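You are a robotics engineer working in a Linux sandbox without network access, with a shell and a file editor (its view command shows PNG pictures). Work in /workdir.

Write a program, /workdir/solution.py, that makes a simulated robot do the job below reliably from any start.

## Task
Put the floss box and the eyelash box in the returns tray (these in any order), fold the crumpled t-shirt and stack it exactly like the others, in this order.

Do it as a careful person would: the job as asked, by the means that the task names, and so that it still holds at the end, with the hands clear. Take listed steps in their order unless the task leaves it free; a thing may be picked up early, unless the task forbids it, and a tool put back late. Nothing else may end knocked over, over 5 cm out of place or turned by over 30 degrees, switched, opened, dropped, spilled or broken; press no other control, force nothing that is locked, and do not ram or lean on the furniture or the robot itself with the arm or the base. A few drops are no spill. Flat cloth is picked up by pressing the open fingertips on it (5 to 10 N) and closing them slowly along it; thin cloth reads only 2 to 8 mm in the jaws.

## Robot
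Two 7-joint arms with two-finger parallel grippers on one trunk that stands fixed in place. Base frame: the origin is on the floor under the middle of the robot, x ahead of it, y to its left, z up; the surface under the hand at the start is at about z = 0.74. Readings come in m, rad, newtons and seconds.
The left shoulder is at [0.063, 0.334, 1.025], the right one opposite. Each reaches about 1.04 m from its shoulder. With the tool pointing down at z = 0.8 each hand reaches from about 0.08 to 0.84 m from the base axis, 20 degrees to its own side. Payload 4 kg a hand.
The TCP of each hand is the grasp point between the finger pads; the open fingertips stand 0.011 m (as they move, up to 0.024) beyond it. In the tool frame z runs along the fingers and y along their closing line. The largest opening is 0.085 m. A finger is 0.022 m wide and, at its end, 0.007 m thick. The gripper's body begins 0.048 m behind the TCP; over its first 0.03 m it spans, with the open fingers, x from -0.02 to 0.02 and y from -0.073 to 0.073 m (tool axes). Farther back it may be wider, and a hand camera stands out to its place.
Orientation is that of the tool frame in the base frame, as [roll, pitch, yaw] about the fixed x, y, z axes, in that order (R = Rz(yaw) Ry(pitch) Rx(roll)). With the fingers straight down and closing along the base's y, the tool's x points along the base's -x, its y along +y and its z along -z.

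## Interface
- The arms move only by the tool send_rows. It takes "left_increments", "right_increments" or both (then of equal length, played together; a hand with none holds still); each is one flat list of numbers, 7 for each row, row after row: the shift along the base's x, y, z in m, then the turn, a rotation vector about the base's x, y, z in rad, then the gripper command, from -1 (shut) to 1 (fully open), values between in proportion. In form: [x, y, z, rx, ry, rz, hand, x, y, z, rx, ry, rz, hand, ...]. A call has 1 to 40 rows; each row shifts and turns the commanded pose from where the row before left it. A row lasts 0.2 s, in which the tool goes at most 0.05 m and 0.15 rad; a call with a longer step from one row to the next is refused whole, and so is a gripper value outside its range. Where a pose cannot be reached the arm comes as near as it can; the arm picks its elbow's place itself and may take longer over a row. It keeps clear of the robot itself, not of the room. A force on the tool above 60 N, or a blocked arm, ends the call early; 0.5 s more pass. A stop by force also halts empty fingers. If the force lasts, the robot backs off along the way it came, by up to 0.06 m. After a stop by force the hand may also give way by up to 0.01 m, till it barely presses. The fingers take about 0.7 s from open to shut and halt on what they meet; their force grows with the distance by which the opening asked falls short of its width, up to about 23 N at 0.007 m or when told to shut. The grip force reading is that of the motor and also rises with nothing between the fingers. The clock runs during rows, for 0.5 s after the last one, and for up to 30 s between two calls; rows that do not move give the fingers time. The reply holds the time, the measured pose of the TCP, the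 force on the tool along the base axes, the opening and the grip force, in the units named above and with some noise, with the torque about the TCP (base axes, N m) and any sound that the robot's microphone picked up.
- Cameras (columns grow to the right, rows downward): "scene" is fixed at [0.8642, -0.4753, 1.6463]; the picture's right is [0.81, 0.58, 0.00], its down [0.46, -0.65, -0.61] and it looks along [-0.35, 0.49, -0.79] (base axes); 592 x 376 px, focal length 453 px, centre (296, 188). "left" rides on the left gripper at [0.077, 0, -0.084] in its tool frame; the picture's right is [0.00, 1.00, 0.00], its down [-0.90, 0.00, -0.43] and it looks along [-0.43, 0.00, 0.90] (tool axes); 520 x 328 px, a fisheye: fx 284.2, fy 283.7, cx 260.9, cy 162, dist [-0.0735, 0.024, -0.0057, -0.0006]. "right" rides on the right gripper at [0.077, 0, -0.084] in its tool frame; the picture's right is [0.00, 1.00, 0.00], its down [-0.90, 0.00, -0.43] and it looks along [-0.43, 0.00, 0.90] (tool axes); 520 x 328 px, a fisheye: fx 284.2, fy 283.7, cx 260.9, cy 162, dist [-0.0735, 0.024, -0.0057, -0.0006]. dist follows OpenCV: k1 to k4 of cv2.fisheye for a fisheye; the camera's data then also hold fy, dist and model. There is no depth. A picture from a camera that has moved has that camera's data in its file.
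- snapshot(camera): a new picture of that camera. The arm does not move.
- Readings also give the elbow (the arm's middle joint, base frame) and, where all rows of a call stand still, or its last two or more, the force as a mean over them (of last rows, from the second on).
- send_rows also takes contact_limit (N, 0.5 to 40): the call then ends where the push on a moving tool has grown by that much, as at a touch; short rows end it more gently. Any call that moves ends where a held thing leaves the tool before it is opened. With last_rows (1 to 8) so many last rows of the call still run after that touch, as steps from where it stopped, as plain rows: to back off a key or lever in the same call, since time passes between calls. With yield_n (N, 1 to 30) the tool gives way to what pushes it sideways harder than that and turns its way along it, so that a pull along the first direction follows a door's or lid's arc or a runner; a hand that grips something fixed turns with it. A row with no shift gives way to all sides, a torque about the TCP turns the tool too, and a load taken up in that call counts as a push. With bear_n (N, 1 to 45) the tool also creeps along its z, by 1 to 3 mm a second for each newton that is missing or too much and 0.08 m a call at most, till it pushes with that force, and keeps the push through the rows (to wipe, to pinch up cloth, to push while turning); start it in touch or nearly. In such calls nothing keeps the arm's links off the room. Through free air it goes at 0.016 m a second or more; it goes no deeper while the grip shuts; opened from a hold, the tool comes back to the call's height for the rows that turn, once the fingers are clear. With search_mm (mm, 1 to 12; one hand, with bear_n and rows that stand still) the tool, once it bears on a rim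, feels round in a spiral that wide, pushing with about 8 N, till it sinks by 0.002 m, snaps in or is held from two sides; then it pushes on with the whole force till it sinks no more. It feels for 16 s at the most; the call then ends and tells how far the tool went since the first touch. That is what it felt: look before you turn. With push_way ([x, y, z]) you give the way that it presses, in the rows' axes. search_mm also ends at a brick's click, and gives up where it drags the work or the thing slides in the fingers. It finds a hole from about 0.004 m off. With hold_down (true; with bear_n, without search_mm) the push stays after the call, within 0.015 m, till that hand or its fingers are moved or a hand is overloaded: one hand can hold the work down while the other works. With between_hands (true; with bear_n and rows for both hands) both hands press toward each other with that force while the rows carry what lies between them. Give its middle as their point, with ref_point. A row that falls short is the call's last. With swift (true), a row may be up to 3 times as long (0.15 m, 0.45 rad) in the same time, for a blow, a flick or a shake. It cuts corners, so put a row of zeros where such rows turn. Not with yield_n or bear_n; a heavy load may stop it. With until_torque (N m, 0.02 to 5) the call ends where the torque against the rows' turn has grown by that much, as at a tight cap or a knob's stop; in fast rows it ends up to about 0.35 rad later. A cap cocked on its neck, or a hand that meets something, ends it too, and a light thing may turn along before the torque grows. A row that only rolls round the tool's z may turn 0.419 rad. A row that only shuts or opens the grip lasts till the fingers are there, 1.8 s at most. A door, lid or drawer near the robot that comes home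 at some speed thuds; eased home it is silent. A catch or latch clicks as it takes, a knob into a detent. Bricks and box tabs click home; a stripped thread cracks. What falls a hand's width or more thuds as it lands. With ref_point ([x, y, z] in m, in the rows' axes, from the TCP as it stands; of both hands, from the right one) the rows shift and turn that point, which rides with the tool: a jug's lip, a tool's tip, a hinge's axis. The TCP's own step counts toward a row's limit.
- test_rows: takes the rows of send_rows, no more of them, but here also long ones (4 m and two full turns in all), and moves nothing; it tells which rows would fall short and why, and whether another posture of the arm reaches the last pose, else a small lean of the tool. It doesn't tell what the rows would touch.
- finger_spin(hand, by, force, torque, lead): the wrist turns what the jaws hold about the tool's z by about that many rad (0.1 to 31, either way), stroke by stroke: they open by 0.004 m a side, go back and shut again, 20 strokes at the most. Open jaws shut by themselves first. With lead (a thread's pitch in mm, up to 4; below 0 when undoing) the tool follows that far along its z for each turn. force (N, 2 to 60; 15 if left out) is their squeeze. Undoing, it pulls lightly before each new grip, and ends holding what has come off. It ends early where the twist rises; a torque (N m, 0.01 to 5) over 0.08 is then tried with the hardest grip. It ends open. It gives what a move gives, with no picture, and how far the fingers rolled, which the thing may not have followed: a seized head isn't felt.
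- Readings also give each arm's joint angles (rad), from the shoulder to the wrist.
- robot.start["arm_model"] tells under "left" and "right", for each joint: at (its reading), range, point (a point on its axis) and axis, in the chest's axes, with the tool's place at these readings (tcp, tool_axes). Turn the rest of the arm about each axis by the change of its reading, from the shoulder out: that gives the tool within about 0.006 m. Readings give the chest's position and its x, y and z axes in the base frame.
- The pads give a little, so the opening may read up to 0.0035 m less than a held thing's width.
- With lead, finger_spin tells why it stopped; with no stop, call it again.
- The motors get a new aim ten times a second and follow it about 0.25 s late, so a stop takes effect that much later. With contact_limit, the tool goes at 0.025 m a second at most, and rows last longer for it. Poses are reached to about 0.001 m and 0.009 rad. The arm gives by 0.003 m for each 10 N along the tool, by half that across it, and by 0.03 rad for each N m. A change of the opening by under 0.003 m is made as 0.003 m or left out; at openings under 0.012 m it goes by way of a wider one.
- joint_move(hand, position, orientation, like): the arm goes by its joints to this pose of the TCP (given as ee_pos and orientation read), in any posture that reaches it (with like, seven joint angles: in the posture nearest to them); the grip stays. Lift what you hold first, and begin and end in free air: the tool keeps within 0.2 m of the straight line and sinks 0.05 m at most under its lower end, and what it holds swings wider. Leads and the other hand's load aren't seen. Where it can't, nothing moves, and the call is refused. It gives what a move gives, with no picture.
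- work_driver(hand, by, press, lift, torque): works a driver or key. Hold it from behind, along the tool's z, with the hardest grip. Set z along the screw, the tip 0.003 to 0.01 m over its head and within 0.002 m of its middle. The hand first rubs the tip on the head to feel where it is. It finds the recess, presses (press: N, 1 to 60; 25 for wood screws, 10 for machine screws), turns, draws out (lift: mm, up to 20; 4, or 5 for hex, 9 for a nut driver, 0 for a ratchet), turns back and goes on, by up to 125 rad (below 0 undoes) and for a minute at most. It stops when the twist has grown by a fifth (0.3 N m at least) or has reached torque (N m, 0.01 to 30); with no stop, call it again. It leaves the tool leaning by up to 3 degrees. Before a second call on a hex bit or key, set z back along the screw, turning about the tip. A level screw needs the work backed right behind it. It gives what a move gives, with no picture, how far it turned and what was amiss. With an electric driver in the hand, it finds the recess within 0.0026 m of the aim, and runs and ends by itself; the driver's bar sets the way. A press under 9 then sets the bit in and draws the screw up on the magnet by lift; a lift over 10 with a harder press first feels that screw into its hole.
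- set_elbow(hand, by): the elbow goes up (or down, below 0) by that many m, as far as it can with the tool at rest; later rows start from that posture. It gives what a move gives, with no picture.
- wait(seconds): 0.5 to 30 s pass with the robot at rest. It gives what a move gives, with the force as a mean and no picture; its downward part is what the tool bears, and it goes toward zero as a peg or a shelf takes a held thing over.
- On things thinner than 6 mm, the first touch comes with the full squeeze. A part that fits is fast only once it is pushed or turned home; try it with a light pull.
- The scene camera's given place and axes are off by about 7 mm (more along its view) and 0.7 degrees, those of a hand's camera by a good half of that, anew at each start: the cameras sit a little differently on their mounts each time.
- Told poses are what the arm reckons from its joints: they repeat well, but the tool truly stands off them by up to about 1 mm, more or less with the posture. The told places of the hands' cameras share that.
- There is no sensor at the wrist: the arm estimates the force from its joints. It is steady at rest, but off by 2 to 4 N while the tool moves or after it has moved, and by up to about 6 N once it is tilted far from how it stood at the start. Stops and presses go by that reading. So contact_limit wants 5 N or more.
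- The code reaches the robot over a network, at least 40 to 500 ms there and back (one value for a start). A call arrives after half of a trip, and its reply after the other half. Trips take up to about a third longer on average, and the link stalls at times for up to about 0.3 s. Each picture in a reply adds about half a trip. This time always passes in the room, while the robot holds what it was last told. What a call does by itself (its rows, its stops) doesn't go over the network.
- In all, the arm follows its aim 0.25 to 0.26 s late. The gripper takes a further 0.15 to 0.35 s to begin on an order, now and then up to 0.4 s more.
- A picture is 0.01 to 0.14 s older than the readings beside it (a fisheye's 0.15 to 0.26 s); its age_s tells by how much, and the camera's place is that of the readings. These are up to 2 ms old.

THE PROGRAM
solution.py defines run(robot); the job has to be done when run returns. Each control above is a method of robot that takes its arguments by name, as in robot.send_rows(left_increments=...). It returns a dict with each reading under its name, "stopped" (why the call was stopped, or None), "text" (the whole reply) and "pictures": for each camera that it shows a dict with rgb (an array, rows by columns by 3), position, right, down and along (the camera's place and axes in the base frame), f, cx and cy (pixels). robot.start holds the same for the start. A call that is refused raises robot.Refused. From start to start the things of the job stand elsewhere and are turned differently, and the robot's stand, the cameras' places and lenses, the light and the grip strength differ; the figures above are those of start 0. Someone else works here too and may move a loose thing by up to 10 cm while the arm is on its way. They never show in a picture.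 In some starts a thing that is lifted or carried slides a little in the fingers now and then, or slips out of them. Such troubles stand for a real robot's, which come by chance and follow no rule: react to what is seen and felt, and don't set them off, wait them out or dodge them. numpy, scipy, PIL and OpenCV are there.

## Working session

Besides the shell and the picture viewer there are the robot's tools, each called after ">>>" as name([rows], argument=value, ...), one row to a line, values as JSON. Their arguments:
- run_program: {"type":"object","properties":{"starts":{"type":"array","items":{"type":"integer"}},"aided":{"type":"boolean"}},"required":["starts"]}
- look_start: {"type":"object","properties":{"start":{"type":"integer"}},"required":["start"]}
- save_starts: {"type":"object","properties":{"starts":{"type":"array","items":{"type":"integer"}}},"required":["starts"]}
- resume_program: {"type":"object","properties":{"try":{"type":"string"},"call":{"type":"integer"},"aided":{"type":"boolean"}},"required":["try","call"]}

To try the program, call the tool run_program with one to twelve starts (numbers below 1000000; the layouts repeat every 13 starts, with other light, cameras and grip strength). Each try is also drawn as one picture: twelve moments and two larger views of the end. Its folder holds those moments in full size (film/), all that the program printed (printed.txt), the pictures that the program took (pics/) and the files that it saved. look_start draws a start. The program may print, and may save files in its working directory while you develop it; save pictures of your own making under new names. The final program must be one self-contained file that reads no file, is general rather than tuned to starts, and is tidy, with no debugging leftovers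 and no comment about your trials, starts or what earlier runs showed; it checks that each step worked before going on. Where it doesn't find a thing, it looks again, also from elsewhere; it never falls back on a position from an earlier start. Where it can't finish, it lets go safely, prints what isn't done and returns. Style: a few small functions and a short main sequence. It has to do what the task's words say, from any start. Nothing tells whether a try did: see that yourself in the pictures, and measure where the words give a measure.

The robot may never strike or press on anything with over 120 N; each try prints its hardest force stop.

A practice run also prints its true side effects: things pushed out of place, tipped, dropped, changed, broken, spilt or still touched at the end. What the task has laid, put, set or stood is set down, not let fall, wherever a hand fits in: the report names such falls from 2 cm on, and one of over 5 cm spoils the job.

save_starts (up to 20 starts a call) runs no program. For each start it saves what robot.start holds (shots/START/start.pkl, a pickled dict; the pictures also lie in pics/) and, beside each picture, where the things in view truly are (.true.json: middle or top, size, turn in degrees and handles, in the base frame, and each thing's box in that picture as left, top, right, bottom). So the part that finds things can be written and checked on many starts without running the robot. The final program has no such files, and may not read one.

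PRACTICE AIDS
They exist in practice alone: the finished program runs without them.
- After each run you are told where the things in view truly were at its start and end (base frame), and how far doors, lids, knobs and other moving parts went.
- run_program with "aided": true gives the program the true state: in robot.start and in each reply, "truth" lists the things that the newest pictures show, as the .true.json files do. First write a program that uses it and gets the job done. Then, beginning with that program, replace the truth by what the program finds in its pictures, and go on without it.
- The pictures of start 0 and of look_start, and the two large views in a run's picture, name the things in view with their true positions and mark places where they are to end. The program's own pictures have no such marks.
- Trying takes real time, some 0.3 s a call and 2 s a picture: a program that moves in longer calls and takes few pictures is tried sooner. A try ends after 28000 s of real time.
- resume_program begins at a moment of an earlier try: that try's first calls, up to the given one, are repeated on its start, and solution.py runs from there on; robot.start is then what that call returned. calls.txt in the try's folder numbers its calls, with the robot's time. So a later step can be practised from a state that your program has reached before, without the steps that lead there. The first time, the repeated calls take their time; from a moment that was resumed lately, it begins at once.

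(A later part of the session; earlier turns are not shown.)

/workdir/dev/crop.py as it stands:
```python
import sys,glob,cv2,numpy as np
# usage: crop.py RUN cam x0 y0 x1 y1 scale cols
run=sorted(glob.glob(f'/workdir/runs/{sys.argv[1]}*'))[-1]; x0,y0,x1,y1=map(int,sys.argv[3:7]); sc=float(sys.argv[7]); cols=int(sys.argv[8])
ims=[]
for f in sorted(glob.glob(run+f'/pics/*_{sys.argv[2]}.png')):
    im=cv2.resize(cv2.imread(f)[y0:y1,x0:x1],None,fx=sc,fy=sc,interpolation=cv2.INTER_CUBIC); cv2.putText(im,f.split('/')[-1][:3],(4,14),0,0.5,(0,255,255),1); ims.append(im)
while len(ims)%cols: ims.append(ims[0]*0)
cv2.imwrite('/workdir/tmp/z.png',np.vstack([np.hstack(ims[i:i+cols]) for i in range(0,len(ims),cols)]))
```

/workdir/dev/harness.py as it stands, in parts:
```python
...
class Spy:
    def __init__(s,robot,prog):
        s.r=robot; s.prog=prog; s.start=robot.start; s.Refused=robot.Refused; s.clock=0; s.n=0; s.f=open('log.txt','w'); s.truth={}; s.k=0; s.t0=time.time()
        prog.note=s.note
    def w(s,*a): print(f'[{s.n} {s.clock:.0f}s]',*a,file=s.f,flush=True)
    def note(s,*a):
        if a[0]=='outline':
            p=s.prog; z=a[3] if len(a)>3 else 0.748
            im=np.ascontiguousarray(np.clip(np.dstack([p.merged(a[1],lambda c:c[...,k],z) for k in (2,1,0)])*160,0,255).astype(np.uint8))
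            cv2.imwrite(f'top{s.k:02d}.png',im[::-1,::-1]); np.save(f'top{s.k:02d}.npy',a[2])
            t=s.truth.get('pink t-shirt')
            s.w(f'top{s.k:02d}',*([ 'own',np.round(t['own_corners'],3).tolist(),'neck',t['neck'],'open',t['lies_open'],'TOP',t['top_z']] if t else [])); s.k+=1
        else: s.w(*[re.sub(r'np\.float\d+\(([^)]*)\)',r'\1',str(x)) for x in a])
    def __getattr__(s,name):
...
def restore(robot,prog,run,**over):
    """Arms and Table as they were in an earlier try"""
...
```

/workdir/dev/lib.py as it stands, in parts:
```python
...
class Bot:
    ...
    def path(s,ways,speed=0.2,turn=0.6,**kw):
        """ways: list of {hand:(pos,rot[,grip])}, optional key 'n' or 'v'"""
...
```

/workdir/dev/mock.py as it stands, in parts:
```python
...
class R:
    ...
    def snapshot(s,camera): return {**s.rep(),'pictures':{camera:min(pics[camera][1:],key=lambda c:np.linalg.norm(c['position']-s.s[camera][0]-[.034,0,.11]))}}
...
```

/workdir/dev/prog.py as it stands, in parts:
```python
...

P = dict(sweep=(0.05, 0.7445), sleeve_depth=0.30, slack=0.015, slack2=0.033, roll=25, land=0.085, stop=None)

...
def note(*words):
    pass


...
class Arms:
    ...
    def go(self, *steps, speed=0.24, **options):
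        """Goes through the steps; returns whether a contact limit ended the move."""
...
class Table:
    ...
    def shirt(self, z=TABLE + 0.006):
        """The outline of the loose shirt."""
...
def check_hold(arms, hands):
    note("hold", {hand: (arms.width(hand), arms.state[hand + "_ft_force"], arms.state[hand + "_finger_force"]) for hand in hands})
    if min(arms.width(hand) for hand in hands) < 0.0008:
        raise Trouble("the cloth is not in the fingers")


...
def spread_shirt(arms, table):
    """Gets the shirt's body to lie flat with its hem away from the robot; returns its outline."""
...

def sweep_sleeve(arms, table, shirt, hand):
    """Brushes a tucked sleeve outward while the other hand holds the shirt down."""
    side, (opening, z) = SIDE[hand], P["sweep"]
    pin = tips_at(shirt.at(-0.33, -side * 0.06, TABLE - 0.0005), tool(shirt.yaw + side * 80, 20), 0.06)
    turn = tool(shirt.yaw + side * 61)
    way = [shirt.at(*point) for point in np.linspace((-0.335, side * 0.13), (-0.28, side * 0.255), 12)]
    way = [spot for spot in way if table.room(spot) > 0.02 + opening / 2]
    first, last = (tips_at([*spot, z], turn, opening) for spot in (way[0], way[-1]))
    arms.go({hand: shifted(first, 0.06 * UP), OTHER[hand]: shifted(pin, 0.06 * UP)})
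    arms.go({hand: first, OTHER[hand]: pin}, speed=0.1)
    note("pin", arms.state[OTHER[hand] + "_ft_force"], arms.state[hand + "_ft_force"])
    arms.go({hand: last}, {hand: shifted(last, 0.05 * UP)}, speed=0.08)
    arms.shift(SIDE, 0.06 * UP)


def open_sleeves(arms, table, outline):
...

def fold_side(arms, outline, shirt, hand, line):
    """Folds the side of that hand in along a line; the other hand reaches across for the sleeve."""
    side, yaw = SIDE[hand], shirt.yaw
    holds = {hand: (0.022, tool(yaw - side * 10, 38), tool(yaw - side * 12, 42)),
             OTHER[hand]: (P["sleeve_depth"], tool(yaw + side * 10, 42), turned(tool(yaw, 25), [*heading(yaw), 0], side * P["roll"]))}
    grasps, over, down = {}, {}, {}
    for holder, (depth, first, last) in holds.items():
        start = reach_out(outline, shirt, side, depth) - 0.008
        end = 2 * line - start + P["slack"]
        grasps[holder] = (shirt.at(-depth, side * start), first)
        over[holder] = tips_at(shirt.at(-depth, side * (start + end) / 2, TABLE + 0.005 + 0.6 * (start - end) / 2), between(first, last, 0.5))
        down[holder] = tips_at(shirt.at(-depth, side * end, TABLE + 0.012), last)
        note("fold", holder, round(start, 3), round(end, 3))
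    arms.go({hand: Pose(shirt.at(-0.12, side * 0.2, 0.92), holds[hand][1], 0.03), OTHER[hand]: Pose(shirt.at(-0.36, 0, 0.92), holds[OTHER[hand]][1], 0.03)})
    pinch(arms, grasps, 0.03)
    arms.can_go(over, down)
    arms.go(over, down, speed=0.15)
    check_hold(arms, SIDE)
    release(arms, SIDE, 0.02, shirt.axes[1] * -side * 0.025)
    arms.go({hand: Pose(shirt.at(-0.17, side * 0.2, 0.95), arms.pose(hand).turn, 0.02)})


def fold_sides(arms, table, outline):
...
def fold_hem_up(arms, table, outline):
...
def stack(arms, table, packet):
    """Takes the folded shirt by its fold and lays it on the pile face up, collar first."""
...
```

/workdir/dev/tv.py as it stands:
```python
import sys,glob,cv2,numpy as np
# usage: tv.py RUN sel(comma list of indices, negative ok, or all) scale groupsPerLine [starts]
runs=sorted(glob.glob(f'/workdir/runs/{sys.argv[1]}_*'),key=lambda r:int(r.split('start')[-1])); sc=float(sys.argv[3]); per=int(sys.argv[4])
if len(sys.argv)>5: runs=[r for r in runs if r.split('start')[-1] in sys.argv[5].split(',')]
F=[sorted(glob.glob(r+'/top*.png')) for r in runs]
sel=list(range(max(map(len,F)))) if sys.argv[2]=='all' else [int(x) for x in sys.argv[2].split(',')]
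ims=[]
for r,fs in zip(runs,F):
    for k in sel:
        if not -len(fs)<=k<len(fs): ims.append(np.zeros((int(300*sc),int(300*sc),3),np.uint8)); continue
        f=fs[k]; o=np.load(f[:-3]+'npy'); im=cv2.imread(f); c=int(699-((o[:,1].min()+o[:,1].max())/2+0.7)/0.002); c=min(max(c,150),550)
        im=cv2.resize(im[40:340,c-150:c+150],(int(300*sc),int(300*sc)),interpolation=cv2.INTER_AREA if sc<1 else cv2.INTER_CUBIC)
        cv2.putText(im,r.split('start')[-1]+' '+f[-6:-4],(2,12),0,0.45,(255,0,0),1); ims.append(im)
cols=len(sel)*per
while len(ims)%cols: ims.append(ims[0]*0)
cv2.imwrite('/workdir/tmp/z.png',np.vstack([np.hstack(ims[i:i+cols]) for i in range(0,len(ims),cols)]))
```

```bash
cd /workdir; sed -n 285,412p dev/prog.py; cat runs/015_start9/log.txt | cut -c1-330
```

```text
    def from_both_sides(self, x, y):
        if len(self.good) < 2:
            return [self.from_above((x, y + side * 0.12)) for side in SIDE.values()]
        self.aim({hand: (x, y + side * 0.14) for hand, side in SIDE.items()})
        return [self.view(hand) for hand in SIDE]


def pinkness(c):
    return c[..., 3] * ((c[..., 0] + c[..., 2]) / 2 - c[..., 1]) / np.sqrt(c[..., :3].mean(-1) + 0.05)


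def cloth(c):
    """About 1 on the shirts and 0 on the table."""
    pink = pinkness(c)
    return pink / np.percentile(np.append(pink[pink > 0.17], 0.3), 60)


def teal(c):
    return share((c[..., 1] - c[..., 0]) / (c[..., 1] + 0.1), 0.05, 0.2)


def orange(c):
    return share((np.minimum(c[..., 0] - 0.1, c[..., 1]) - c[..., 2]) / (c[..., 1] + 0.1), 0.05, 0.22)


def grey(c):
    return share(pinkness(c), 0.03, 0.08) * share(pinkness(c), 0.22, 0.17) * share(c[..., 1], 1.05, 0.95)


def glare(c):
    """A glossy lid that the light has turned white."""
    tint = np.hypot(c[..., 0] - c[..., 1], c[..., 2] - c[..., 1]) / (c[..., 1] + 0.1)
    return share(tint, 0.05, 0.11) * share(c[..., 1], 0.95, 1.05) * share(pinkness(c), 0.25, 0.2)


FLOSS = Block("floss box", teal, (0.08, 0.045, 0.024))
EYELASH = Block("eyelash box", orange, (0.085, 0.05, 0.02))
TRAY = Block("returns tray", grey, (0.19, 0.13, 0.04))


def fit_block(view, block, near=None):
    """How well the block's outline fits at its best place in a view (up to 1), and that place."""
    def evidence(z):
        c = view.flat(z)
        return block.colour(c) if near is None or block is TRAY else np.maximum(block.colour(c), glare(c))

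    seen = np.nan_to_num(np.minimum(evidence(TABLE + 0.004), evidence(TABLE + block.size[2])), nan=0.5)
    if near is not None:
        seen[distance(GRID, near) > 0.12 + block.size[0] / 2] = 0
    half = int(0.7 * block.size[0] / RES) + 5
    cells = RES * np.stack(np.mgrid[-half:half + 1, -half:half + 1], -1)

    def fit_at(yaw):
        gap = Frame((0, 0), yaw, block.size).gap(cells)
        inside = share(gap, RES / 2, -RES / 2) * (gap > -0.016)
        outside = share(gap, -RES / 2, RES / 2) * (gap < 0.008)
        fit = cv2.filter2D(seen.astype(np.float32), -1, inside / inside.sum() - outside / outside.sum())
        return fit.max(), yaw, np.unravel_index(fit.argmax(), fit.shape)

    rough = max(map(fit_at, range(0, 180, 10)))[1]
    fit, yaw, cell = max(map(fit_at, range(rough - 6, rough + 7)))
    note("fit", block.name, round(fit, 2), GRID[cell].round(3), wrap(yaw, 180))
    return fit, Frame(GRID[cell], wrap(yaw, 180), block.size)


def find_block(eyes, block, near=None):
    """Looks for a block round the place where it was last, and then all over the table."""
    spots = [] if near is None else [(near + by, near) for by in ((-0.06, 0), (-0.1, 0.12), (-0.1, -0.12), (0.08, 0))]
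    spots += [((x, y), None) for x in (0.56, 0.78) for y in (0.35, 0.1, -0.1, -0.35)]
    for spot, close in spots:
        fit, place = fit_block(eyes.from_above(spot), block, close)
        if fit > 0.55:
            return place
    raise Trouble(f"the {block.name} is not to be seen")


def first_sight(eyes, block):
    fit, place = max((fit_block(view, block) for view in eyes.first), key=lambda found: found[0])
    return place if fit > 0.55 else find_block(eyes, block)


def merged(views, score, z):
    """A score over GRID, taken mostly from the view that looks most steeply down on each place."""
    total, weights = 0, 1e-9
    for view in views:
        value = score(view.flat(z))
        weight = np.isfinite(value) / (0.1 + distance(GRID, view.position[:2])) ** 4
        total, weights = total + weight * np.nan_to_num(value), weights + weight
    return total / weights


def outlines(mask):
    """The outlines of a mask's larger patches, as points on the table, the largest first."""
    kernel = np.ones((3, 3), np.uint8)
    mask = cv2.morphologyEx(cv2.morphologyEx(mask.astype(np.uint8), cv2.MORPH_CLOSE, kernel), cv2.MORPH_OPEN, kernel)
    found = [ORIGIN + RES * c[:, 0, ::-1] for c in cv2.findContours(mask, cv2.RETR_EXTERNAL, cv2.CHAIN_APPROX_NONE)[0]]
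    return sorted((outline for outline in found if area(outline) > 0.015), key=area, reverse=True)


def table_edge(views):
    """The x of the table's near edge."""
    light = merged(views, lambda c: c[..., 1], TABLE)[:90, abs(GRID[0, :, 1]) < 0.25]
    return GRID[np.argmax(np.median(light, 1) > 0.7), 0, 0]


def find_pile(eyes, near=None):
    """The top of the pile, heading toward its collar; its size is length, width and height."""
    if near is None:
        found = outlines(merged(eyes.first, cloth, TABLE + 0.05) > 0.55)
        near = rectangle(max(found, key=lambda o: area(o) / np.prod(rectangle(o).size))).origin if found else (0.8, -0.3)
    for by in ((0, 0), (-0.04, 0.05), (0, -0.08)):
        spot = np.add(near, by)
        beside, above = eyes.from_above(spot * (1, 0.5) - (0.04, 0)), eyes.from_above(spot)
        middle = distance(GRID, near) < 0.09
        heights = np.arange(TABLE + 0.01, TABLE + 0.14, 0.003)
        top = min(heights, key=lambda z: np.nanmean(abs(cloth(above.flat(z)) - cloth(beside.flat(z)))[middle]))
        for outline in outlines(cloth(above.flat(top - 0.004)) > 0.55):
            pile = rectangle(outline)
            if distance(pile.origin, near) < 0.13 and area(outline) > 0.85 * np.prod(pile.size):
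                along = pile.local(outline)[:, 0]
                ends = [np.median(end * along[end * along > 0.35 * pile.size[0]]) for end in (1, -1)]
                note("pile", pile.origin.round(3), round(pile.yaw, 1), pile.size.round(3), round(top, 3), np.round(ends, 3))
                return Frame(pile.origin, pile.yaw + 180 * (ends[0] > ends[1]), (*pile.size, top + 0.003 - TABLE))
    raise Trouble("the pile is not to be seen")


class Table:
    """What stands on the table, and the lane between tray and pile in which the shirt is folded."""
[0 0s] P {'sweep': (0.05, 0.7445), 'sleeve_depth': 0.3, 'slack': 0.015, 'slack2': 0.033, 'roll': 25, 'land': 0.085, 'stop': None}
[11 20s] fit returns tray 0.68 [0.75 0.48] 9.0
[11 20s] fit returns tray 0.82 [0.754 0.48 ] 9.0
[11 20s] fit returns tray 0.66 [0.754 0.48 ] 9.0
[11 20s] fit returns tray 0.64 [0.754 0.478] 9.0
[11 20s] fit returns tray 0.35 [ 0.402 -0.364] 89.0
[11 20s] fit returns tray 0.45 [ 0.4   -0.406] 0.0
[11 20s] fit returns tray 0.34 [ 0.4   -0.416] 0.0
[11 20s] fit returns tray 0.43 [ 0.4   -0.204] 0.0
[13 27s] fit returns tray 0.79 [0.754 0.48 ] 9.0
[17 32s] pile [ 0.842 -0.266] 34.0 [0.224 0.184] 0.798 [0.101 0.107]
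[17 32s] table 0.498 0.918 0.09500000000000022
[17 32s] fit eyelash box 0.24 [0.724 0.672] 8.0
[17 32s] fit eyelash box 0.66 [ 0.572 -0.228] 73.0
[17 32s] fit eyelash box 0.69 [ 0.572 -0.228] 73.0
[17 32s] fit eyelash box 0.3 [0.488 0.69 ] 85.0
[17 32s] fit eyelash box 0.24 [0.62  0.688] 40.0
[17 32s] fit eyelash box 0.25 [ 0.568 -0.51 ] -90.0
[17 32s] fit eyelash box 0.46 [ 0.566 -0.232] 73.0
[17 32s] fit eyelash box 0.3 [ 0.568 -0.228] 75.0
[19 42s] fit eyelash box 0.88 [ 0.566 -0.236] 74.0
[28 59s] fit eyelash box 0.79 [ 0.562 -0.104] -55.0
[30 64s] fit eyelash box 0.76 [ 0.562 -0.106] -55.0
[39 81s] fit eyelash box 0.84 [0.718 0.474] -81.0
[39 81s] fit floss box 0.82 [0.564 0.392] -82.0
[39 81s] fit floss box 0.78 [0.566 0.392] -82.0
[39 81s] fit floss box 0.76 [0.568 0.392] -82.0
[39 81s] fit floss box 0.25 [ 0.632 -0.03 ] 88.0
[39 81s] fit floss box 0.68 [0.56  0.388] -80.0
[39 81s] fit floss box 0.25 [ 0.572 -0.16 ] -88.0
[39 81s] fit floss box 0.25 [ 0.688 -0.504] 88.0
[39 81s] fit floss box 0.66 [0.562 0.398] -83.0
[41 88s] fit floss box 0.89 [0.564 0.394] -82.0
[50 104s] fit floss box 0.81 [0.796 0.488] 9.0
[53 106s] top00 own [[0.773, 0.264, 0.763], [0.6, 0.148, 0.771], [0.666, -0.083, 0.741], [0.511, 0.209, 0.753]] neck [0.708, 0.166, 0.742] open 0.41 TOP 0.788
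[53 106s] spread [0.732 0.096] -20.2 0.314 0.252 0.0595 False
[53 106s] tips [array([0.50400001, 0.208     ]), array([ 0.66000003, -0.084     ])] 20.11321138440546 {'left': (array([0.516, 0.209]), array([180.,   0.,   4.])), 'right': (array([ 0.658, -0.072]), array([180.,   0.,  75.]))}
[56 118s] hold {'left': (0.0033, [0.5, -2.0, 9.8], 9.5), 'right': (0.004, [-1.3, -0.7, 10.4], 22.0)}
[58 124s] hold {'left': (0.0033, [-0.2, -2.2, -0.8], 9.6), 'right': (0.004, [-0.2, 0.3, 0.5], 21.7)}
[64 133s] top01 own [[0.856, 0.245, 0.742], [0.848, -0.079, 0.742], [0.528, -0.144, 0.741], [0.526, 0.315, 0.75]] neck [0.629, 0.085, 0.742] open 0.76 TOP 0.773
[64 133s] spread [0.856 0.082] -1.8 0.317 0.333 0.1087 True
[67 139s] hold {'left': (0.0033, [0.7, -1.3, 3.3], 21.6), 'right': (0.0033, [-0.8, 1.0, 3.1], 21.9)}
[68 142s] hold {'left': (0.0033, [1.5, -3.6, -1.8], 21.9), 'right': (0.0033, [-0.2, 3.9, 0.9], 21.4)}
[74 153s] top02 own [[0.911, 0.259, 0.742], [0.915, -0.033, 0.75], [0.561, -0.066, 0.753], [0.575, 0.328, 0.751]] neck [0.497, 0.079, 0.742] open 0.94 TOP 0.76
[74 153s] spread [0.916 0.105] 1.5 0.314 0.438 0.1397 True
[74 153s] sleeves [0.916 0.105] 1.5 {'left': [0.196, 0.219, 0.235, 0.172], 'right': [0.169, 0.188, 0.201, 0.194]}
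[76 158s] pin [-1.2, -0.4, 4.3] [1.3, 0.7, 0.4]
[80 167s] pin [1.5, -0.1, 5.4] [0.5, 0.5, 0.8]
[83 174s] Traceback (most recent call last):
  File "/workdir/dev/prog.py", line 741, in run
    outline = open_sleeves(arms, table, spread_shirt(arms, table))
  File "/workdir/dev/prog.py", line 643, in open_sleeves
    sweep_sleeve(arms, table, shirt, hand)
    ~~~~~~~~~~~~^^^^^^^^^^^^^^^^^^^^^^^^^^
  File "/workdir/dev/prog.py", line 630, in sweep_sleeve
    arms.go({hand: last}, {hand: shifted(last, 0.05 * UP)}, speed=0.08)
    ~~~~~~~^^^^^^^^^^^^^^^^^^^^^^^^^^^^^^^^^^^^^^^^^^^^^^^^^^^^^^^^^^^^
  File "/workdir/dev/prog.py", line 169, in go
    raise Trouble("a hand did not reach its place")
prog.Trouble: a hand did not reach its place

During handling of the above exception, another exception occurred:

Traceback (most recent call last):
  File "/workdir/dev/harness.py", line 30, in go
    try: (entry or prog.run)(spy)
         ~~~~~~~~~~~~~~~~~~~^^^^^
  File "/workdir/dev/prog.py", line 745, in run
    let_go(arms)
    ~~~~~~^^^^^^
  File "/workdir/dev/prog.py", line 522, in let_go
    arms.shift([hand], max(0, 0.95 - arms.pose(hand).position[2]) * UP)
    ~~~~~~~~~~^^^^^^^^^^^^^^^^^^^^^^^^^^^^^^^^^^^^^^^^^^^^^^^^^^^^^^^^^
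  File "/workdir/dev/prog.py", line 183, in shift
    return self.go({hand: shifted(self.pose(hand), by) for hand in hands}, **options)
           ~~~~~~~^^^^^^^^^^^^^^^^^^^^^^^^^^^^^^^^^^^^^^^^^^^^^^^^^^^^^^^^^^^^^^^^^^^
  File "/workdir/dev/prog.py", line 169, in go
    raise Trouble("a hand did not reach its place")
prog.Trouble: a hand did not reach its place

[83 174s] end real 782 {'name': 'pink t-shirt', 'centre': [0.7, -0.001, 0.75], 'corners': [[0.826, 0.24, 0.749], [0.565, -0.012, 0.749], [0.636, -0.201, 0.747], [0.907, -0.047, 0.742]], 'top_z': 0.786, 'own_corners': [[0.827, 0.236, 0.759], [0.904, -0.042, 0.75], [0.624, -0.198, 0.746], [0.683, -0.057, 0.757]], 'lies_open': 0.6,
```

```bash
cd /workdir; python3 dev/tv.py 015 all 1 1; ls -la tmp/z.png
```

```text
-rw-r--r-- 1 agent agent 965458 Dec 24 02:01 tmp/z.png
```

View /workdir/tmp/z.png

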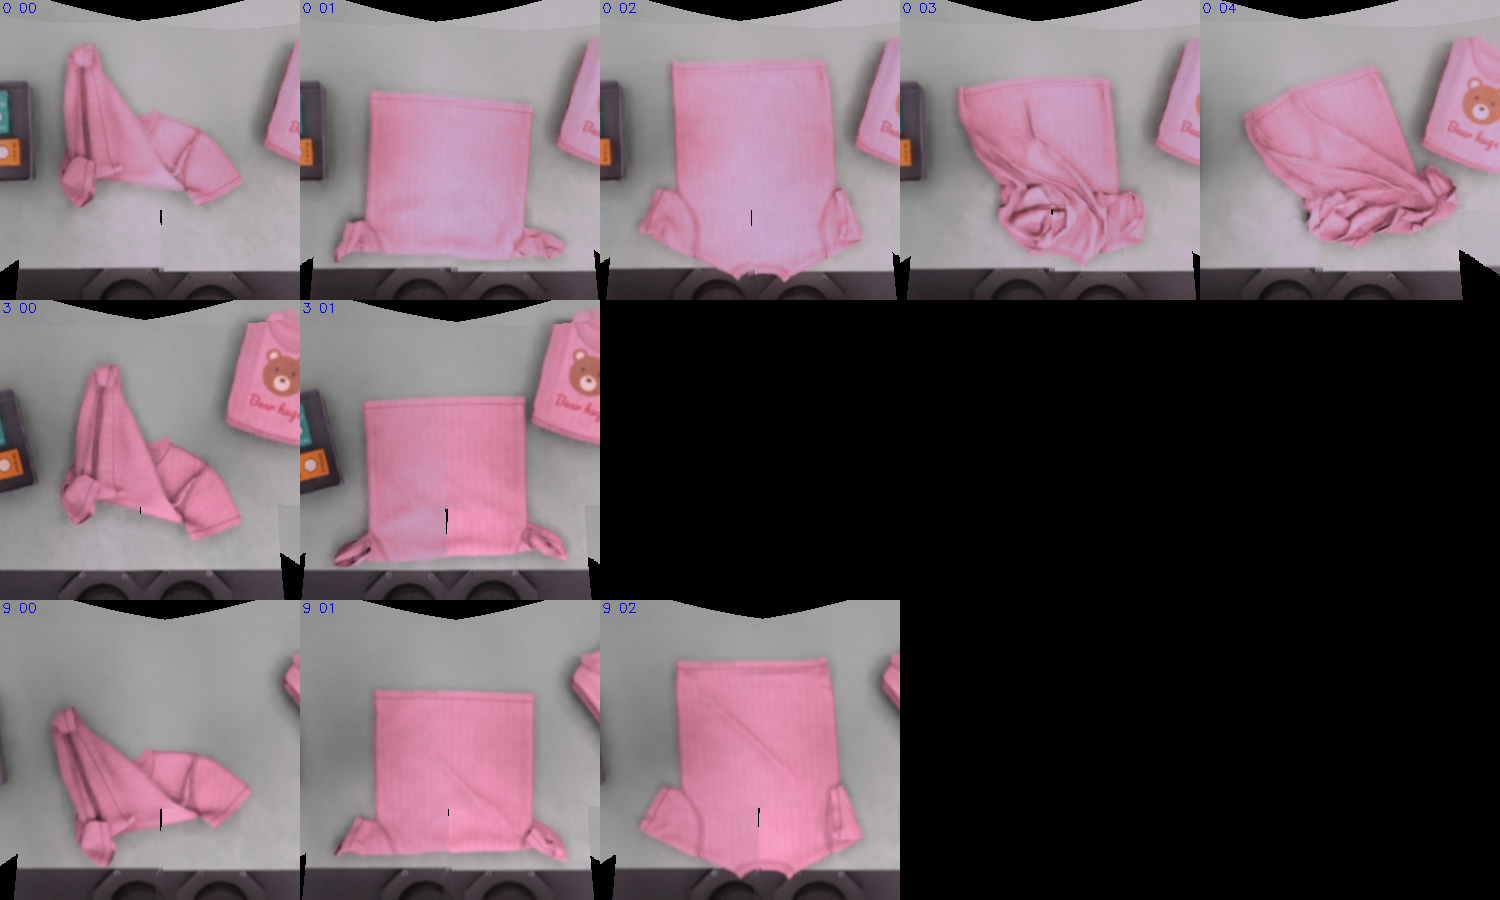

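```bash
cd /workdir; sed -n 412,480p dev/prog.py; cat runs/015_start9/calls.txt | cut -c1-120 | sed -n 50,80p
```

```text
    """What stands on the table, and the lane between tray and pile in which the shirt is folded."""

    def __init__(self, eyes):
        self.eyes = eyes
        self.edge = table_edge([view for view in eyes.first if view.axes[2, 2] < -0.97])
        self.tray = find_block(eyes, TRAY, first_sight(eyes, TRAY).origin)
        self.pile = find_pile(eyes)
        half = np.vstack([np.linspace(a, b, 10) for a, b in zip(HALF_SHIRT, HALF_SHIRT[1:])])
        shirt = np.vstack([half, half * (1, -1)])
        lanes = [(self.edge + LENGTH - 0.025, y) for y in np.arange(-0.15, 0.15, 0.005)]
        self.hem, self.middle = max(lanes, key=lambda lane: min(self.room(shirt + lane), 0.045) - 0.2 * abs(lane[1]))
        note("table", self.edge, self.hem, self.middle)

    def room(self, points):
        return min(self.tray.gap(points).min(), self.pile.gap(points).min())

    def shirt(self, z=TABLE + 0.006):
        """The outline of the loose shirt."""
        for x, by in ((0.69, 0), (0.62, 0.05), (0.76, -0.05)):
            self.views = self.eyes.from_both_sides(x, self.middle + by)
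            found = outlines((merged(self.views, cloth, z) > 0.55) & (self.pile.gap(GRID) > 0.008))
            if found:
                note("outline", self.views, found[0])
                return found[0]
        raise Trouble("the shirt is not to be seen")


# ---------------------------------------------------------------- the boxes

def box_grasp(place, box, lean):
    return tips_at([*place.origin, TABLE + 0.003], tool(wrap(place.yaw + 50, 180) - 50, lean), box.size[1])


def pick_box(arms, eyes, box, place):
    """Grips a box with the left hand, or with the right where only that reaches; returns the hand or None."""
    hand, lean = ("left", 20) if in_reach("left", shifted(box_grasp(place, box, 20), 0.08 * UP)) else ("right", 0)
    for _ in range(3):
        grasp = box_grasp(place, box, lean)._replace(opening=OPEN)
        hover = {hand: shifted(grasp, 0.08 * UP), OTHER[hand]: resting(OTHER[hand])}
        if not in_reach(hand, hover[hand]):
            return None
        arms.go({hand: shifted(grasp, 0.18 * UP), OTHER[hand]: resting(OTHER[hand])}, hover, hover)
        if hand not in eyes.good:
            break
        fit, now = fit_block(eyes.view(hand), box, place.origin)
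        if fit < 0.4:
            return None
        still = distance(now.origin, place.origin) < 0.015 and abs(wrap(now.yaw - place.yaw, 180)) < 10
        place = now
        if still:
            break
    else:
        return None
    grasp = box_grasp(place, box, lean)._replace(opening=box.size[1] + 0.026)
    arms.go({hand: shifted(grasp, 0.03 * UP)})
    if not arms.go({hand: grasp}, contact_limit=10):
        arms.grip([hand], 0)
        if abs(arms.width(hand) - box.size[1]) < 0.006:
            return hand
    arms.grip([hand], OPEN)
    arms.shift([hand], 0.1 * UP)


def set_box(arms, hand, box, place, floor):
    """Carries the held box low over the table and sets it down on a floor."""
    lean = np.degrees(np.arccos(-arms.pose(hand).turn.as_matrix()[2, 2].clip(-1, 1)))
    down = tips_at([*place.origin, floor + 0.003], tool(place.yaw, lean), box.size[1])._replace(opening=0)
    arms.go({hand: shifted(arms.pose(hand), 0.053 * UP)}, {hand: shifted(down, (TABLE + 0.053 - floor) * UP)})
    arms.go({hand: down}, contact_limit=10)
50 104.0 s snapshot
51 106.5 s send_rows
52 106.6 s snapshot
53 106.8 s snapshot
54 110.6 s send_rows
55 112.2 s send_rows
56 117.7 s send_rows
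57 121.5 s send_rows
58 124.2 s send_rows
59 128.2 s send_rows
60 130.0 s send_rows
61 131.0 s send_rows
62 133.2 s send_rows
63 133.2 s snapshot
64 133.4 s snapshot
65 135.8 s send_rows
66 137.2 s send_rows
67 138.7 s send_rows
68 142.1 s send_rows
69 146.7 s send_rows
70 148.1 s send_rows
71 149.8 s send_rows
72 153.1 s send_rows
73 153.2 s snapshot
74 153.3 s snapshot
75 156.2 s send_rows
76 157.6 s send_rows
77 160.8 s send_rows
78 161.8 s send_rows
79 166.0 s send_rows
80 167.3 s send_rows
```

```bash
cd /workdir; python3 - <<'E'
import re
s=open('dev/prog.py').read()
a=s.index('def sweep_sleeve'); b=s.index('def fold_side(')
s=s[:a]+s[b:]
s=s.replace("outline = open_sleeves(arms, table, spread_shirt(arms, table))","outline = spread_shirt(arms, table)")
s=s.replace("sweep=(0.05, 0.7445), ","")
open('dev/prog.py','w').write(s)
h=open('dev/harness.py').read()
h=h.replace("        else: s.w(*[re.sub","        elif a[0]=='snap':\n            if s.snaps: s.snapshot(camera='scene'); s.w('snap',*a[1:])\n        else: s.w(*[re.sub")
h=h.replace("        prog.note=s.note","        prog.note=s.note; s.snaps=getattr(prog,'SNAPS',False)")
open('dev/harness.py','w').write(h)
s=open('dev/prog.py').read()
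s=s.replace('''    note("hold", {hand''','''    note("snap")\n    note("hold", {hand''')
open('dev/prog.py','w').write(s)
E
cat > solution.py <<'E'
import sys; sys.path.insert(0,'/workdir/dev')
import prog, harness
from prog import *
prog.SNAPS=True
def entry(robot):
    arms,table=harness.restore(robot,prog,'015_start9')
    outline=table.shirt()
    stack(arms, table, fold_hem_up(arms, table, fold_sides(arms, table, outline)))
def run(robot):
    harness.go(robot,prog,entry)
E
```

```text
(no output)
```

>>> resume_program(try="015_start9", call=74, aided=true)

```text
start 9: the program ran to its end; ended at 224 s after 40 calls; force stops 0; side effects: bear tee is still touched; picture: runs/019_start9/film.png
truly, at the start (base frame, m): floss box middle [0.563, 0.392, 0.752], turned 8.0 degrees; returns top [0.753, 0.48, 0.744], turned -81.0 degrees; eyelash box middle [0.567, -0.233, 0.75], turned 164.0 degrees; pink t-shirt middle [0.652, 0.161, 0.752], its own corners (two of the hem, then the upper outer ends) [[0.773, 0.264, 0.763], [0.6, 0.148, 0.771], [0.666, -0.083, 0.741], [0.511, 0.209, 0.753]], the middle of its top edge [0.708, 0.166, 0.742], 41% lying open; returns tray middle [0.753, 0.48, 0.76], turned -81.0 degrees
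truly, at the end (base frame, m): floss box middle [0.793, 0.487, 0.756], turned 99.0 degrees; returns top [0.753, 0.48, 0.744], turned -81.0 degrees; eyelash box middle [0.715, 0.474, 0.754], turned -171.0 degrees; pink t-shirt middle [0.595, 0.095, 0.755], its own corners (two of the hem, then the upper outer ends) [[0.535, 0.122, 0.781], [0.552, 0.044, 0.788], [0.572, 0.106, 0.753], [0.597, 0.088, 0.756]], the middle of its top edge [0.509, 0.08, 0.742], 24% lying open; returns tray middle [0.753, 0.48, 0.76], turned -81.0 degrees; folded pink t-shirt middle [0.843, -0.272, 0.771], turned -55.0 degrees; folded pink t-shirt middle [0.845, -0.267, 0.792], turned -56.0 degrees; folded pink t-shirt middle [0.852, -0.274, 0.75], turned -57.0 degrees
CRASH go({hand: shifted(self.pose(hand), by) for hand in hands}, **options)
           ~~~~~~~^^^^^^^^^^^^^^^^^^^^^^^^^^^^^^^^^^^^^^^^^^^^^^^^^^^^^^^^^^^^^^^^^^^
  File "/workdir/dev/prog.py", line 170, in go
    raise Trouble("a hand did not reach its place")
prog.Trouble: a hand did not reach its place
```

```bash
cd /workdir; cut -c1-420 runs/019_start9/log.txt; python3 dev/tv.py 019 all 1.3 1; cp tmp/z.png tmp/a.png; python3 dev/crop.py 019 scene 130 40 500 330 1.2 3
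```

```text
[0 0s] P {'sleeve_depth': 0.3, 'slack': 0.015, 'slack2': 0.033, 'roll': 25, 'land': 0.085, 'stop': None}
[1 154s] ! wait None ['left_mean force: [1.02, 1.17, -0.99]', 'right_mean force: [-1.0, -0.13, 0.17]']
[4 156s] top00 own [[0.911, 0.259, 0.742], [0.915, -0.033, 0.75], [0.561, -0.066, 0.753], [0.575, 0.328, 0.751]] neck [0.497, 0.079, 0.742] open 0.94 TOP 0.76
[4 156s] fold left 0.148 0.051
[4 156s] fold right 0.214 -0.015
[8 168s] ! send_rows None ['left_mean force: [1.0, -0.84, 3.65]', 'right_mean force: [-0.08, -0.81, 3.7]']
[9 168s] snap
[9 168s] hold {'left': (0.0023, [0.9, -0.9, 3.6], 22.2), 'right': (0.0026, [0.1, -0.6, 3.7], 3.2)}
[10 168s] test {'stopped': None, 'text': 'every row is in reach', 'every row is in reach': '', 'truth': [{'name': 'floss box', 'centre': [0.793, 0.487, 0.756], 'size': [0.045, 0.024, 0.08], 'yaw': 99.0, 'tilt': 90, 'foot_top_z': [0.744, 0.768]}, {'name': 'returns', 'top': [0.753, 0.48, 0.744], 'size': [0.124, 0.184], 'yaw': -81.0}, {'name': 'eyelash box', 'centre': [0.715, 0.474, 0.754], 'size': [0.05, 0.02, 0.085], 
[12 172s] snap
[12 172s] hold {'left': (0.0023, [0.8, 0.9, 1.0], 21.8), 'right': (0.0026, [-0.8, -0.8, 0.7], 2.3)}
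[13 173s] ! send_rows None ['left_mean force: [0.75, 0.87, 0.93]', 'right_mean force: [-0.69, -0.55, 0.59]']
[18 179s] top01 own [[0.91, 0.156, 0.758], [0.926, -0.019, 0.75], [0.571, -0.062, 0.753], [0.602, 0.085, 0.762]] neck [0.504, 0.084, 0.742] open 0.73 TOP 0.769
[18 179s] first side [0.924 0.122] 2.3 [0.087 0.088 0.087 0.083 0.084 0.087]
[18 179s] fold right 0.144 0.066
[18 179s] fold left 0.19 0.019
[22 192s] ! send_rows None ['left_mean force: [3.11, 1.29, 4.54]', 'right_mean force: [-0.37, 1.13, 4.37]']
[23 192s] snap
[23 192s] hold {'right': (0.0033, [-0.2, 1.4, 4.3], 21.4), 'left': (0.005, [3.1, 1.4, 4.4], 6.6)}
[24 192s] test {'stopped': None, 'text': 'every row is in reach', 'every row is in reach': '', 'truth': [{'name': 'floss box', 'centre': [0.793, 0.487, 0.756], 'size': [0.045, 0.024, 0.08], 'yaw': 99.0, 'tilt': 90, 'foot_top_z': [0.744, 0.768]}, {'name': 'returns', 'top': [0.753, 0.48, 0.744], 'size': [0.124, 0.184], 'yaw': -81.0}, {'name': 'eyelash box', 'centre': [0.715, 0.474, 0.754], 'size': [0.05, 0.02, 0.085], 
[26 195s] snap
[26 195s] hold {'left': (0.0043, [1.7, -0.6, 0.8], 5.7), 'right': (0.0033, [-1.5, -0.4, 2.4], 21.6)}
[27 197s] ! send_rows None ['left_mean force: [1.59, -0.58, 0.53]', 'right_mean force: [-0.59, 0.21, 1.12]']
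[32 203s] top02 own [[0.911, 0.149, 0.758], [0.924, 0.069, 0.752], [0.571, 0.1, 0.773], [0.597, 0.089, 0.756]] neck [0.504, 0.076, 0.742] open 0.54 TOP 0.798
[32 203s] strip [0.709 0.104] 2.5 [0.442 0.19 ] [array([0.092, 0.093, 0.094, 0.089, 0.088, 0.091]), array([0.093, 0.093, 0.092, 0.093, 0.092, 0.093])]
[35 214s] ! send_rows None ['left_mean force: [1.32, -2.54, 4.08]', 'right_mean force: [-1.66, 0.7, 6.55]']
[36 214s] snap
[36 214s] hold {'left': (0.0053, [1.4, -3.1, 4.3], 21.0), 'right': (0.0073, [-1.5, 1.0, 6.4], 9.2)}
[38 220s] snap
[38 220s] hold {'left': (0.0053, [2.1, -4.2, 0.9], 20.6), 'right': (0.0073, [0.0, 3.8, 1.5], 9.2)}
[39 222s] ! send_rows None ['left_mean force: [1.46, -0.55, 0.62]', 'right_mean force: [-1.08, -0.37, 1.73]']
[40 224s] ! send_rows None ['left hand out of reach, approached as far as the arm can: row 1 (row 1: joint 4 at its end (1 is at the shoulder); short by 0.036 m and 0.0 rad)']
[40 224s] short {'left': (array([0.482, 0.164, 0.86 ]), array([0.512, 0.166, 0.791]), [1.3, 1.0, 0.6], [-0.433, 1.511, -1.141, 2.531, -0.323, -1.552, 1.223]), 'right': (array([0.494, 0.009, 0.863]), array([0.509, 0.008, 0.825]), [-0.7, -1.0, 1.4], [1.187, 0.874, 0.588, 2.314, 0.052, -0.852, -0.548])}
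[40 224s] Traceback (most recent call last):
  File "/workdir/dev/harness.py", line 32, in go
    try: (entry or prog.run)(spy)
         ~~~~~~~~~~~~~~~~~~~^^^^^
  File "solution.py", line 8, in entry
    stack(arms, table, fold_hem_up(arms, table, fold_sides(arms, table, outline)))
                       ~~~~~~~~~~~^^^^^^^^^^^^^^^^^^^^^^^^^^^^^^^^^^^^^^^^^^^^^^^
  File "/workdir/dev/prog.py", line 672, in fold_hem_up
    release(arms, SIDE, 0.03, end.axes[0] * -0.03)
    ~~~~~~~^^^^^^^^^^^^^^^^^^^^^^^^^^^^^^^^^^^^^^^
  File "/workdir/dev/prog.py", line 546, in release
    arms.shift(hands, [*away, 0.07])
    ~~~~~~~~~~^^^^^^^^^^^^^^^^^^^^^^
  File "/workdir/dev/prog.py", line 184, in shift
    return self.go({hand: shifted(self.pose(hand), by) for hand in hands}, **options)
           ~~~~~~~^^^^^^^^^^^^^^^^^^^^^^^^^^^^^^^^^^^^^^^^^^^^^^^^^^^^^^^^^^^^^^^^^^^
  File "/workdir/dev/prog.py", line 170, in go
    raise Trouble("a hand did not reach its place")
prog.Trouble: a hand did not reach its place

[40 224s] end real 400 {'name': 'pink t-shirt', 'centre': [0.595, 0.095, 0.755], 'corners': [[0.667, 0.187, 0.771], [0.5, 0.177, 0.771], [0.517, -0.001, 0.766], [0.69, 0.013, 0.756]], 'top_z': 0.794, 'own_corners': [[0.535, 0.123, 0.781], [0.552, 0.044, 0.788], [0.572, 0.106, 0.753], [0.597, 0.088, 0.756]], 'lies_open': 0.24, 'neck': [0.509, 0.08, 0.742]}
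```

View /workdir/tmp/a.png

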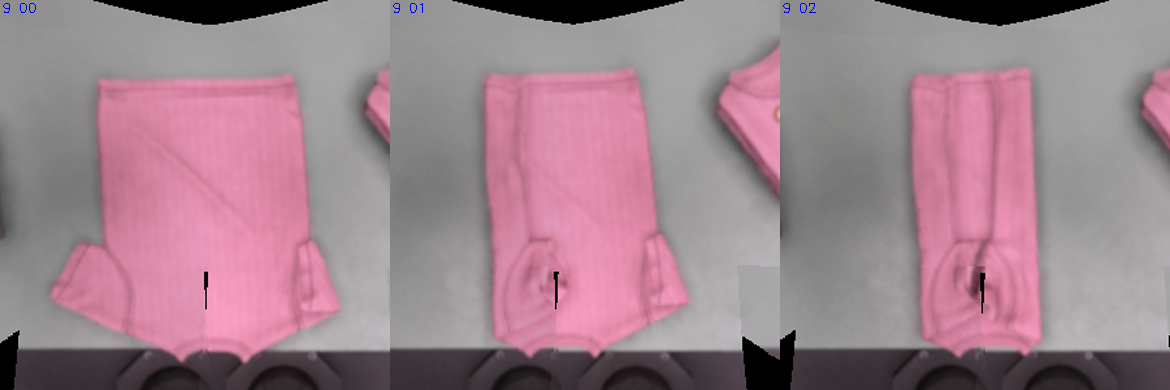

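View /workdir/tmp/z.png

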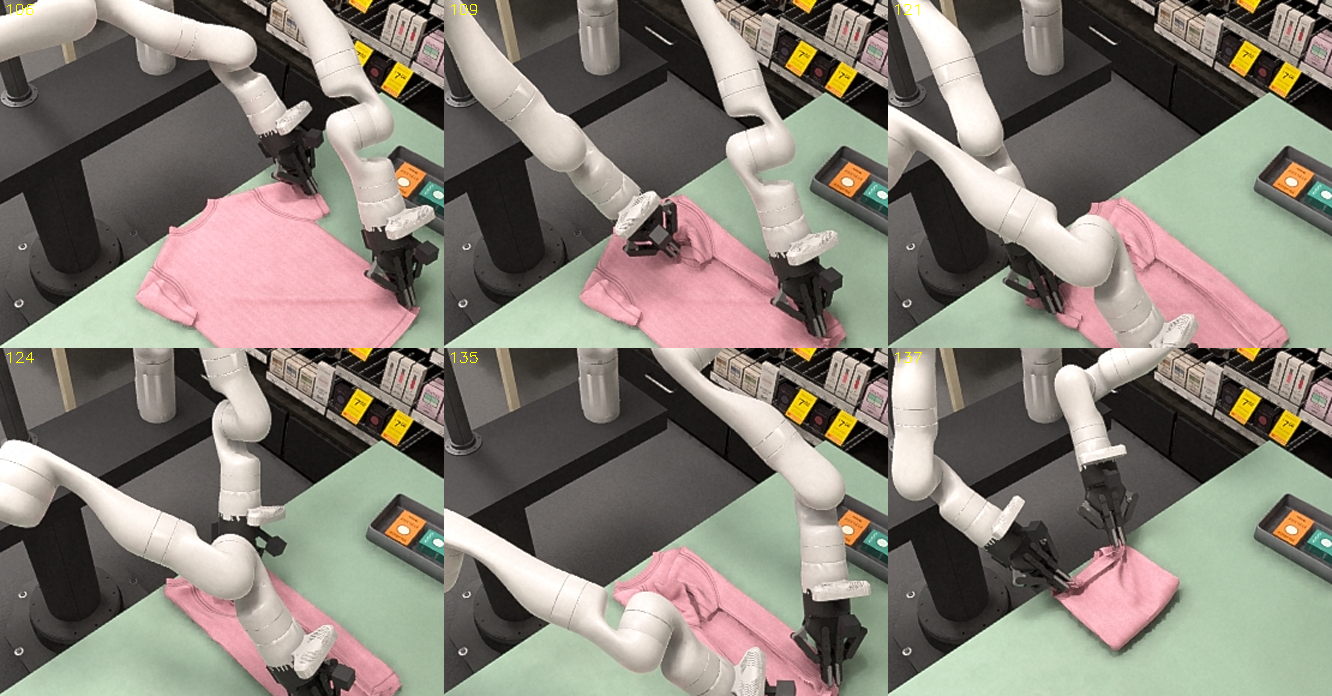

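```bash
cd /workdir; ls runs/019_start9/pics | grep png | tail -50 | tr '\n' ' '; python3 - <<'E'
import cv2,glob,numpy as np
fs=sorted(glob.glob('runs/019_start9/pics/*.png'))
fs=[f for f in fs if 'scene' not in f][-6:]
print(fs)
ims=[cv2.resize(cv2.imread(f)[40:300,110:410],None,fx=2.2,fy=2.2,interpolation=cv2.INTER_CUBIC) for f in fs[-4:]]
cv2.imwrite('tmp/z.png',np.vstack([np.hstack(ims[:2]),np.hstack(ims[2:])]))
E
```

```text
096_right.png 099_left.png 100_right.png 106_scene.png 109_scene.png 114_left.png 115_right.png 121_scene.png 124_scene.png 129_left.png 130_right.png 135_scene.png 137_scene.png ['runs/019_start9/pics/099_left.png', 'runs/019_start9/pics/100_right.png', 'runs/019_start9/pics/114_left.png', 'runs/019_start9/pics/115_right.png', 'runs/019_start9/pics/129_left.png', 'runs/019_start9/pics/130_right.png']
```

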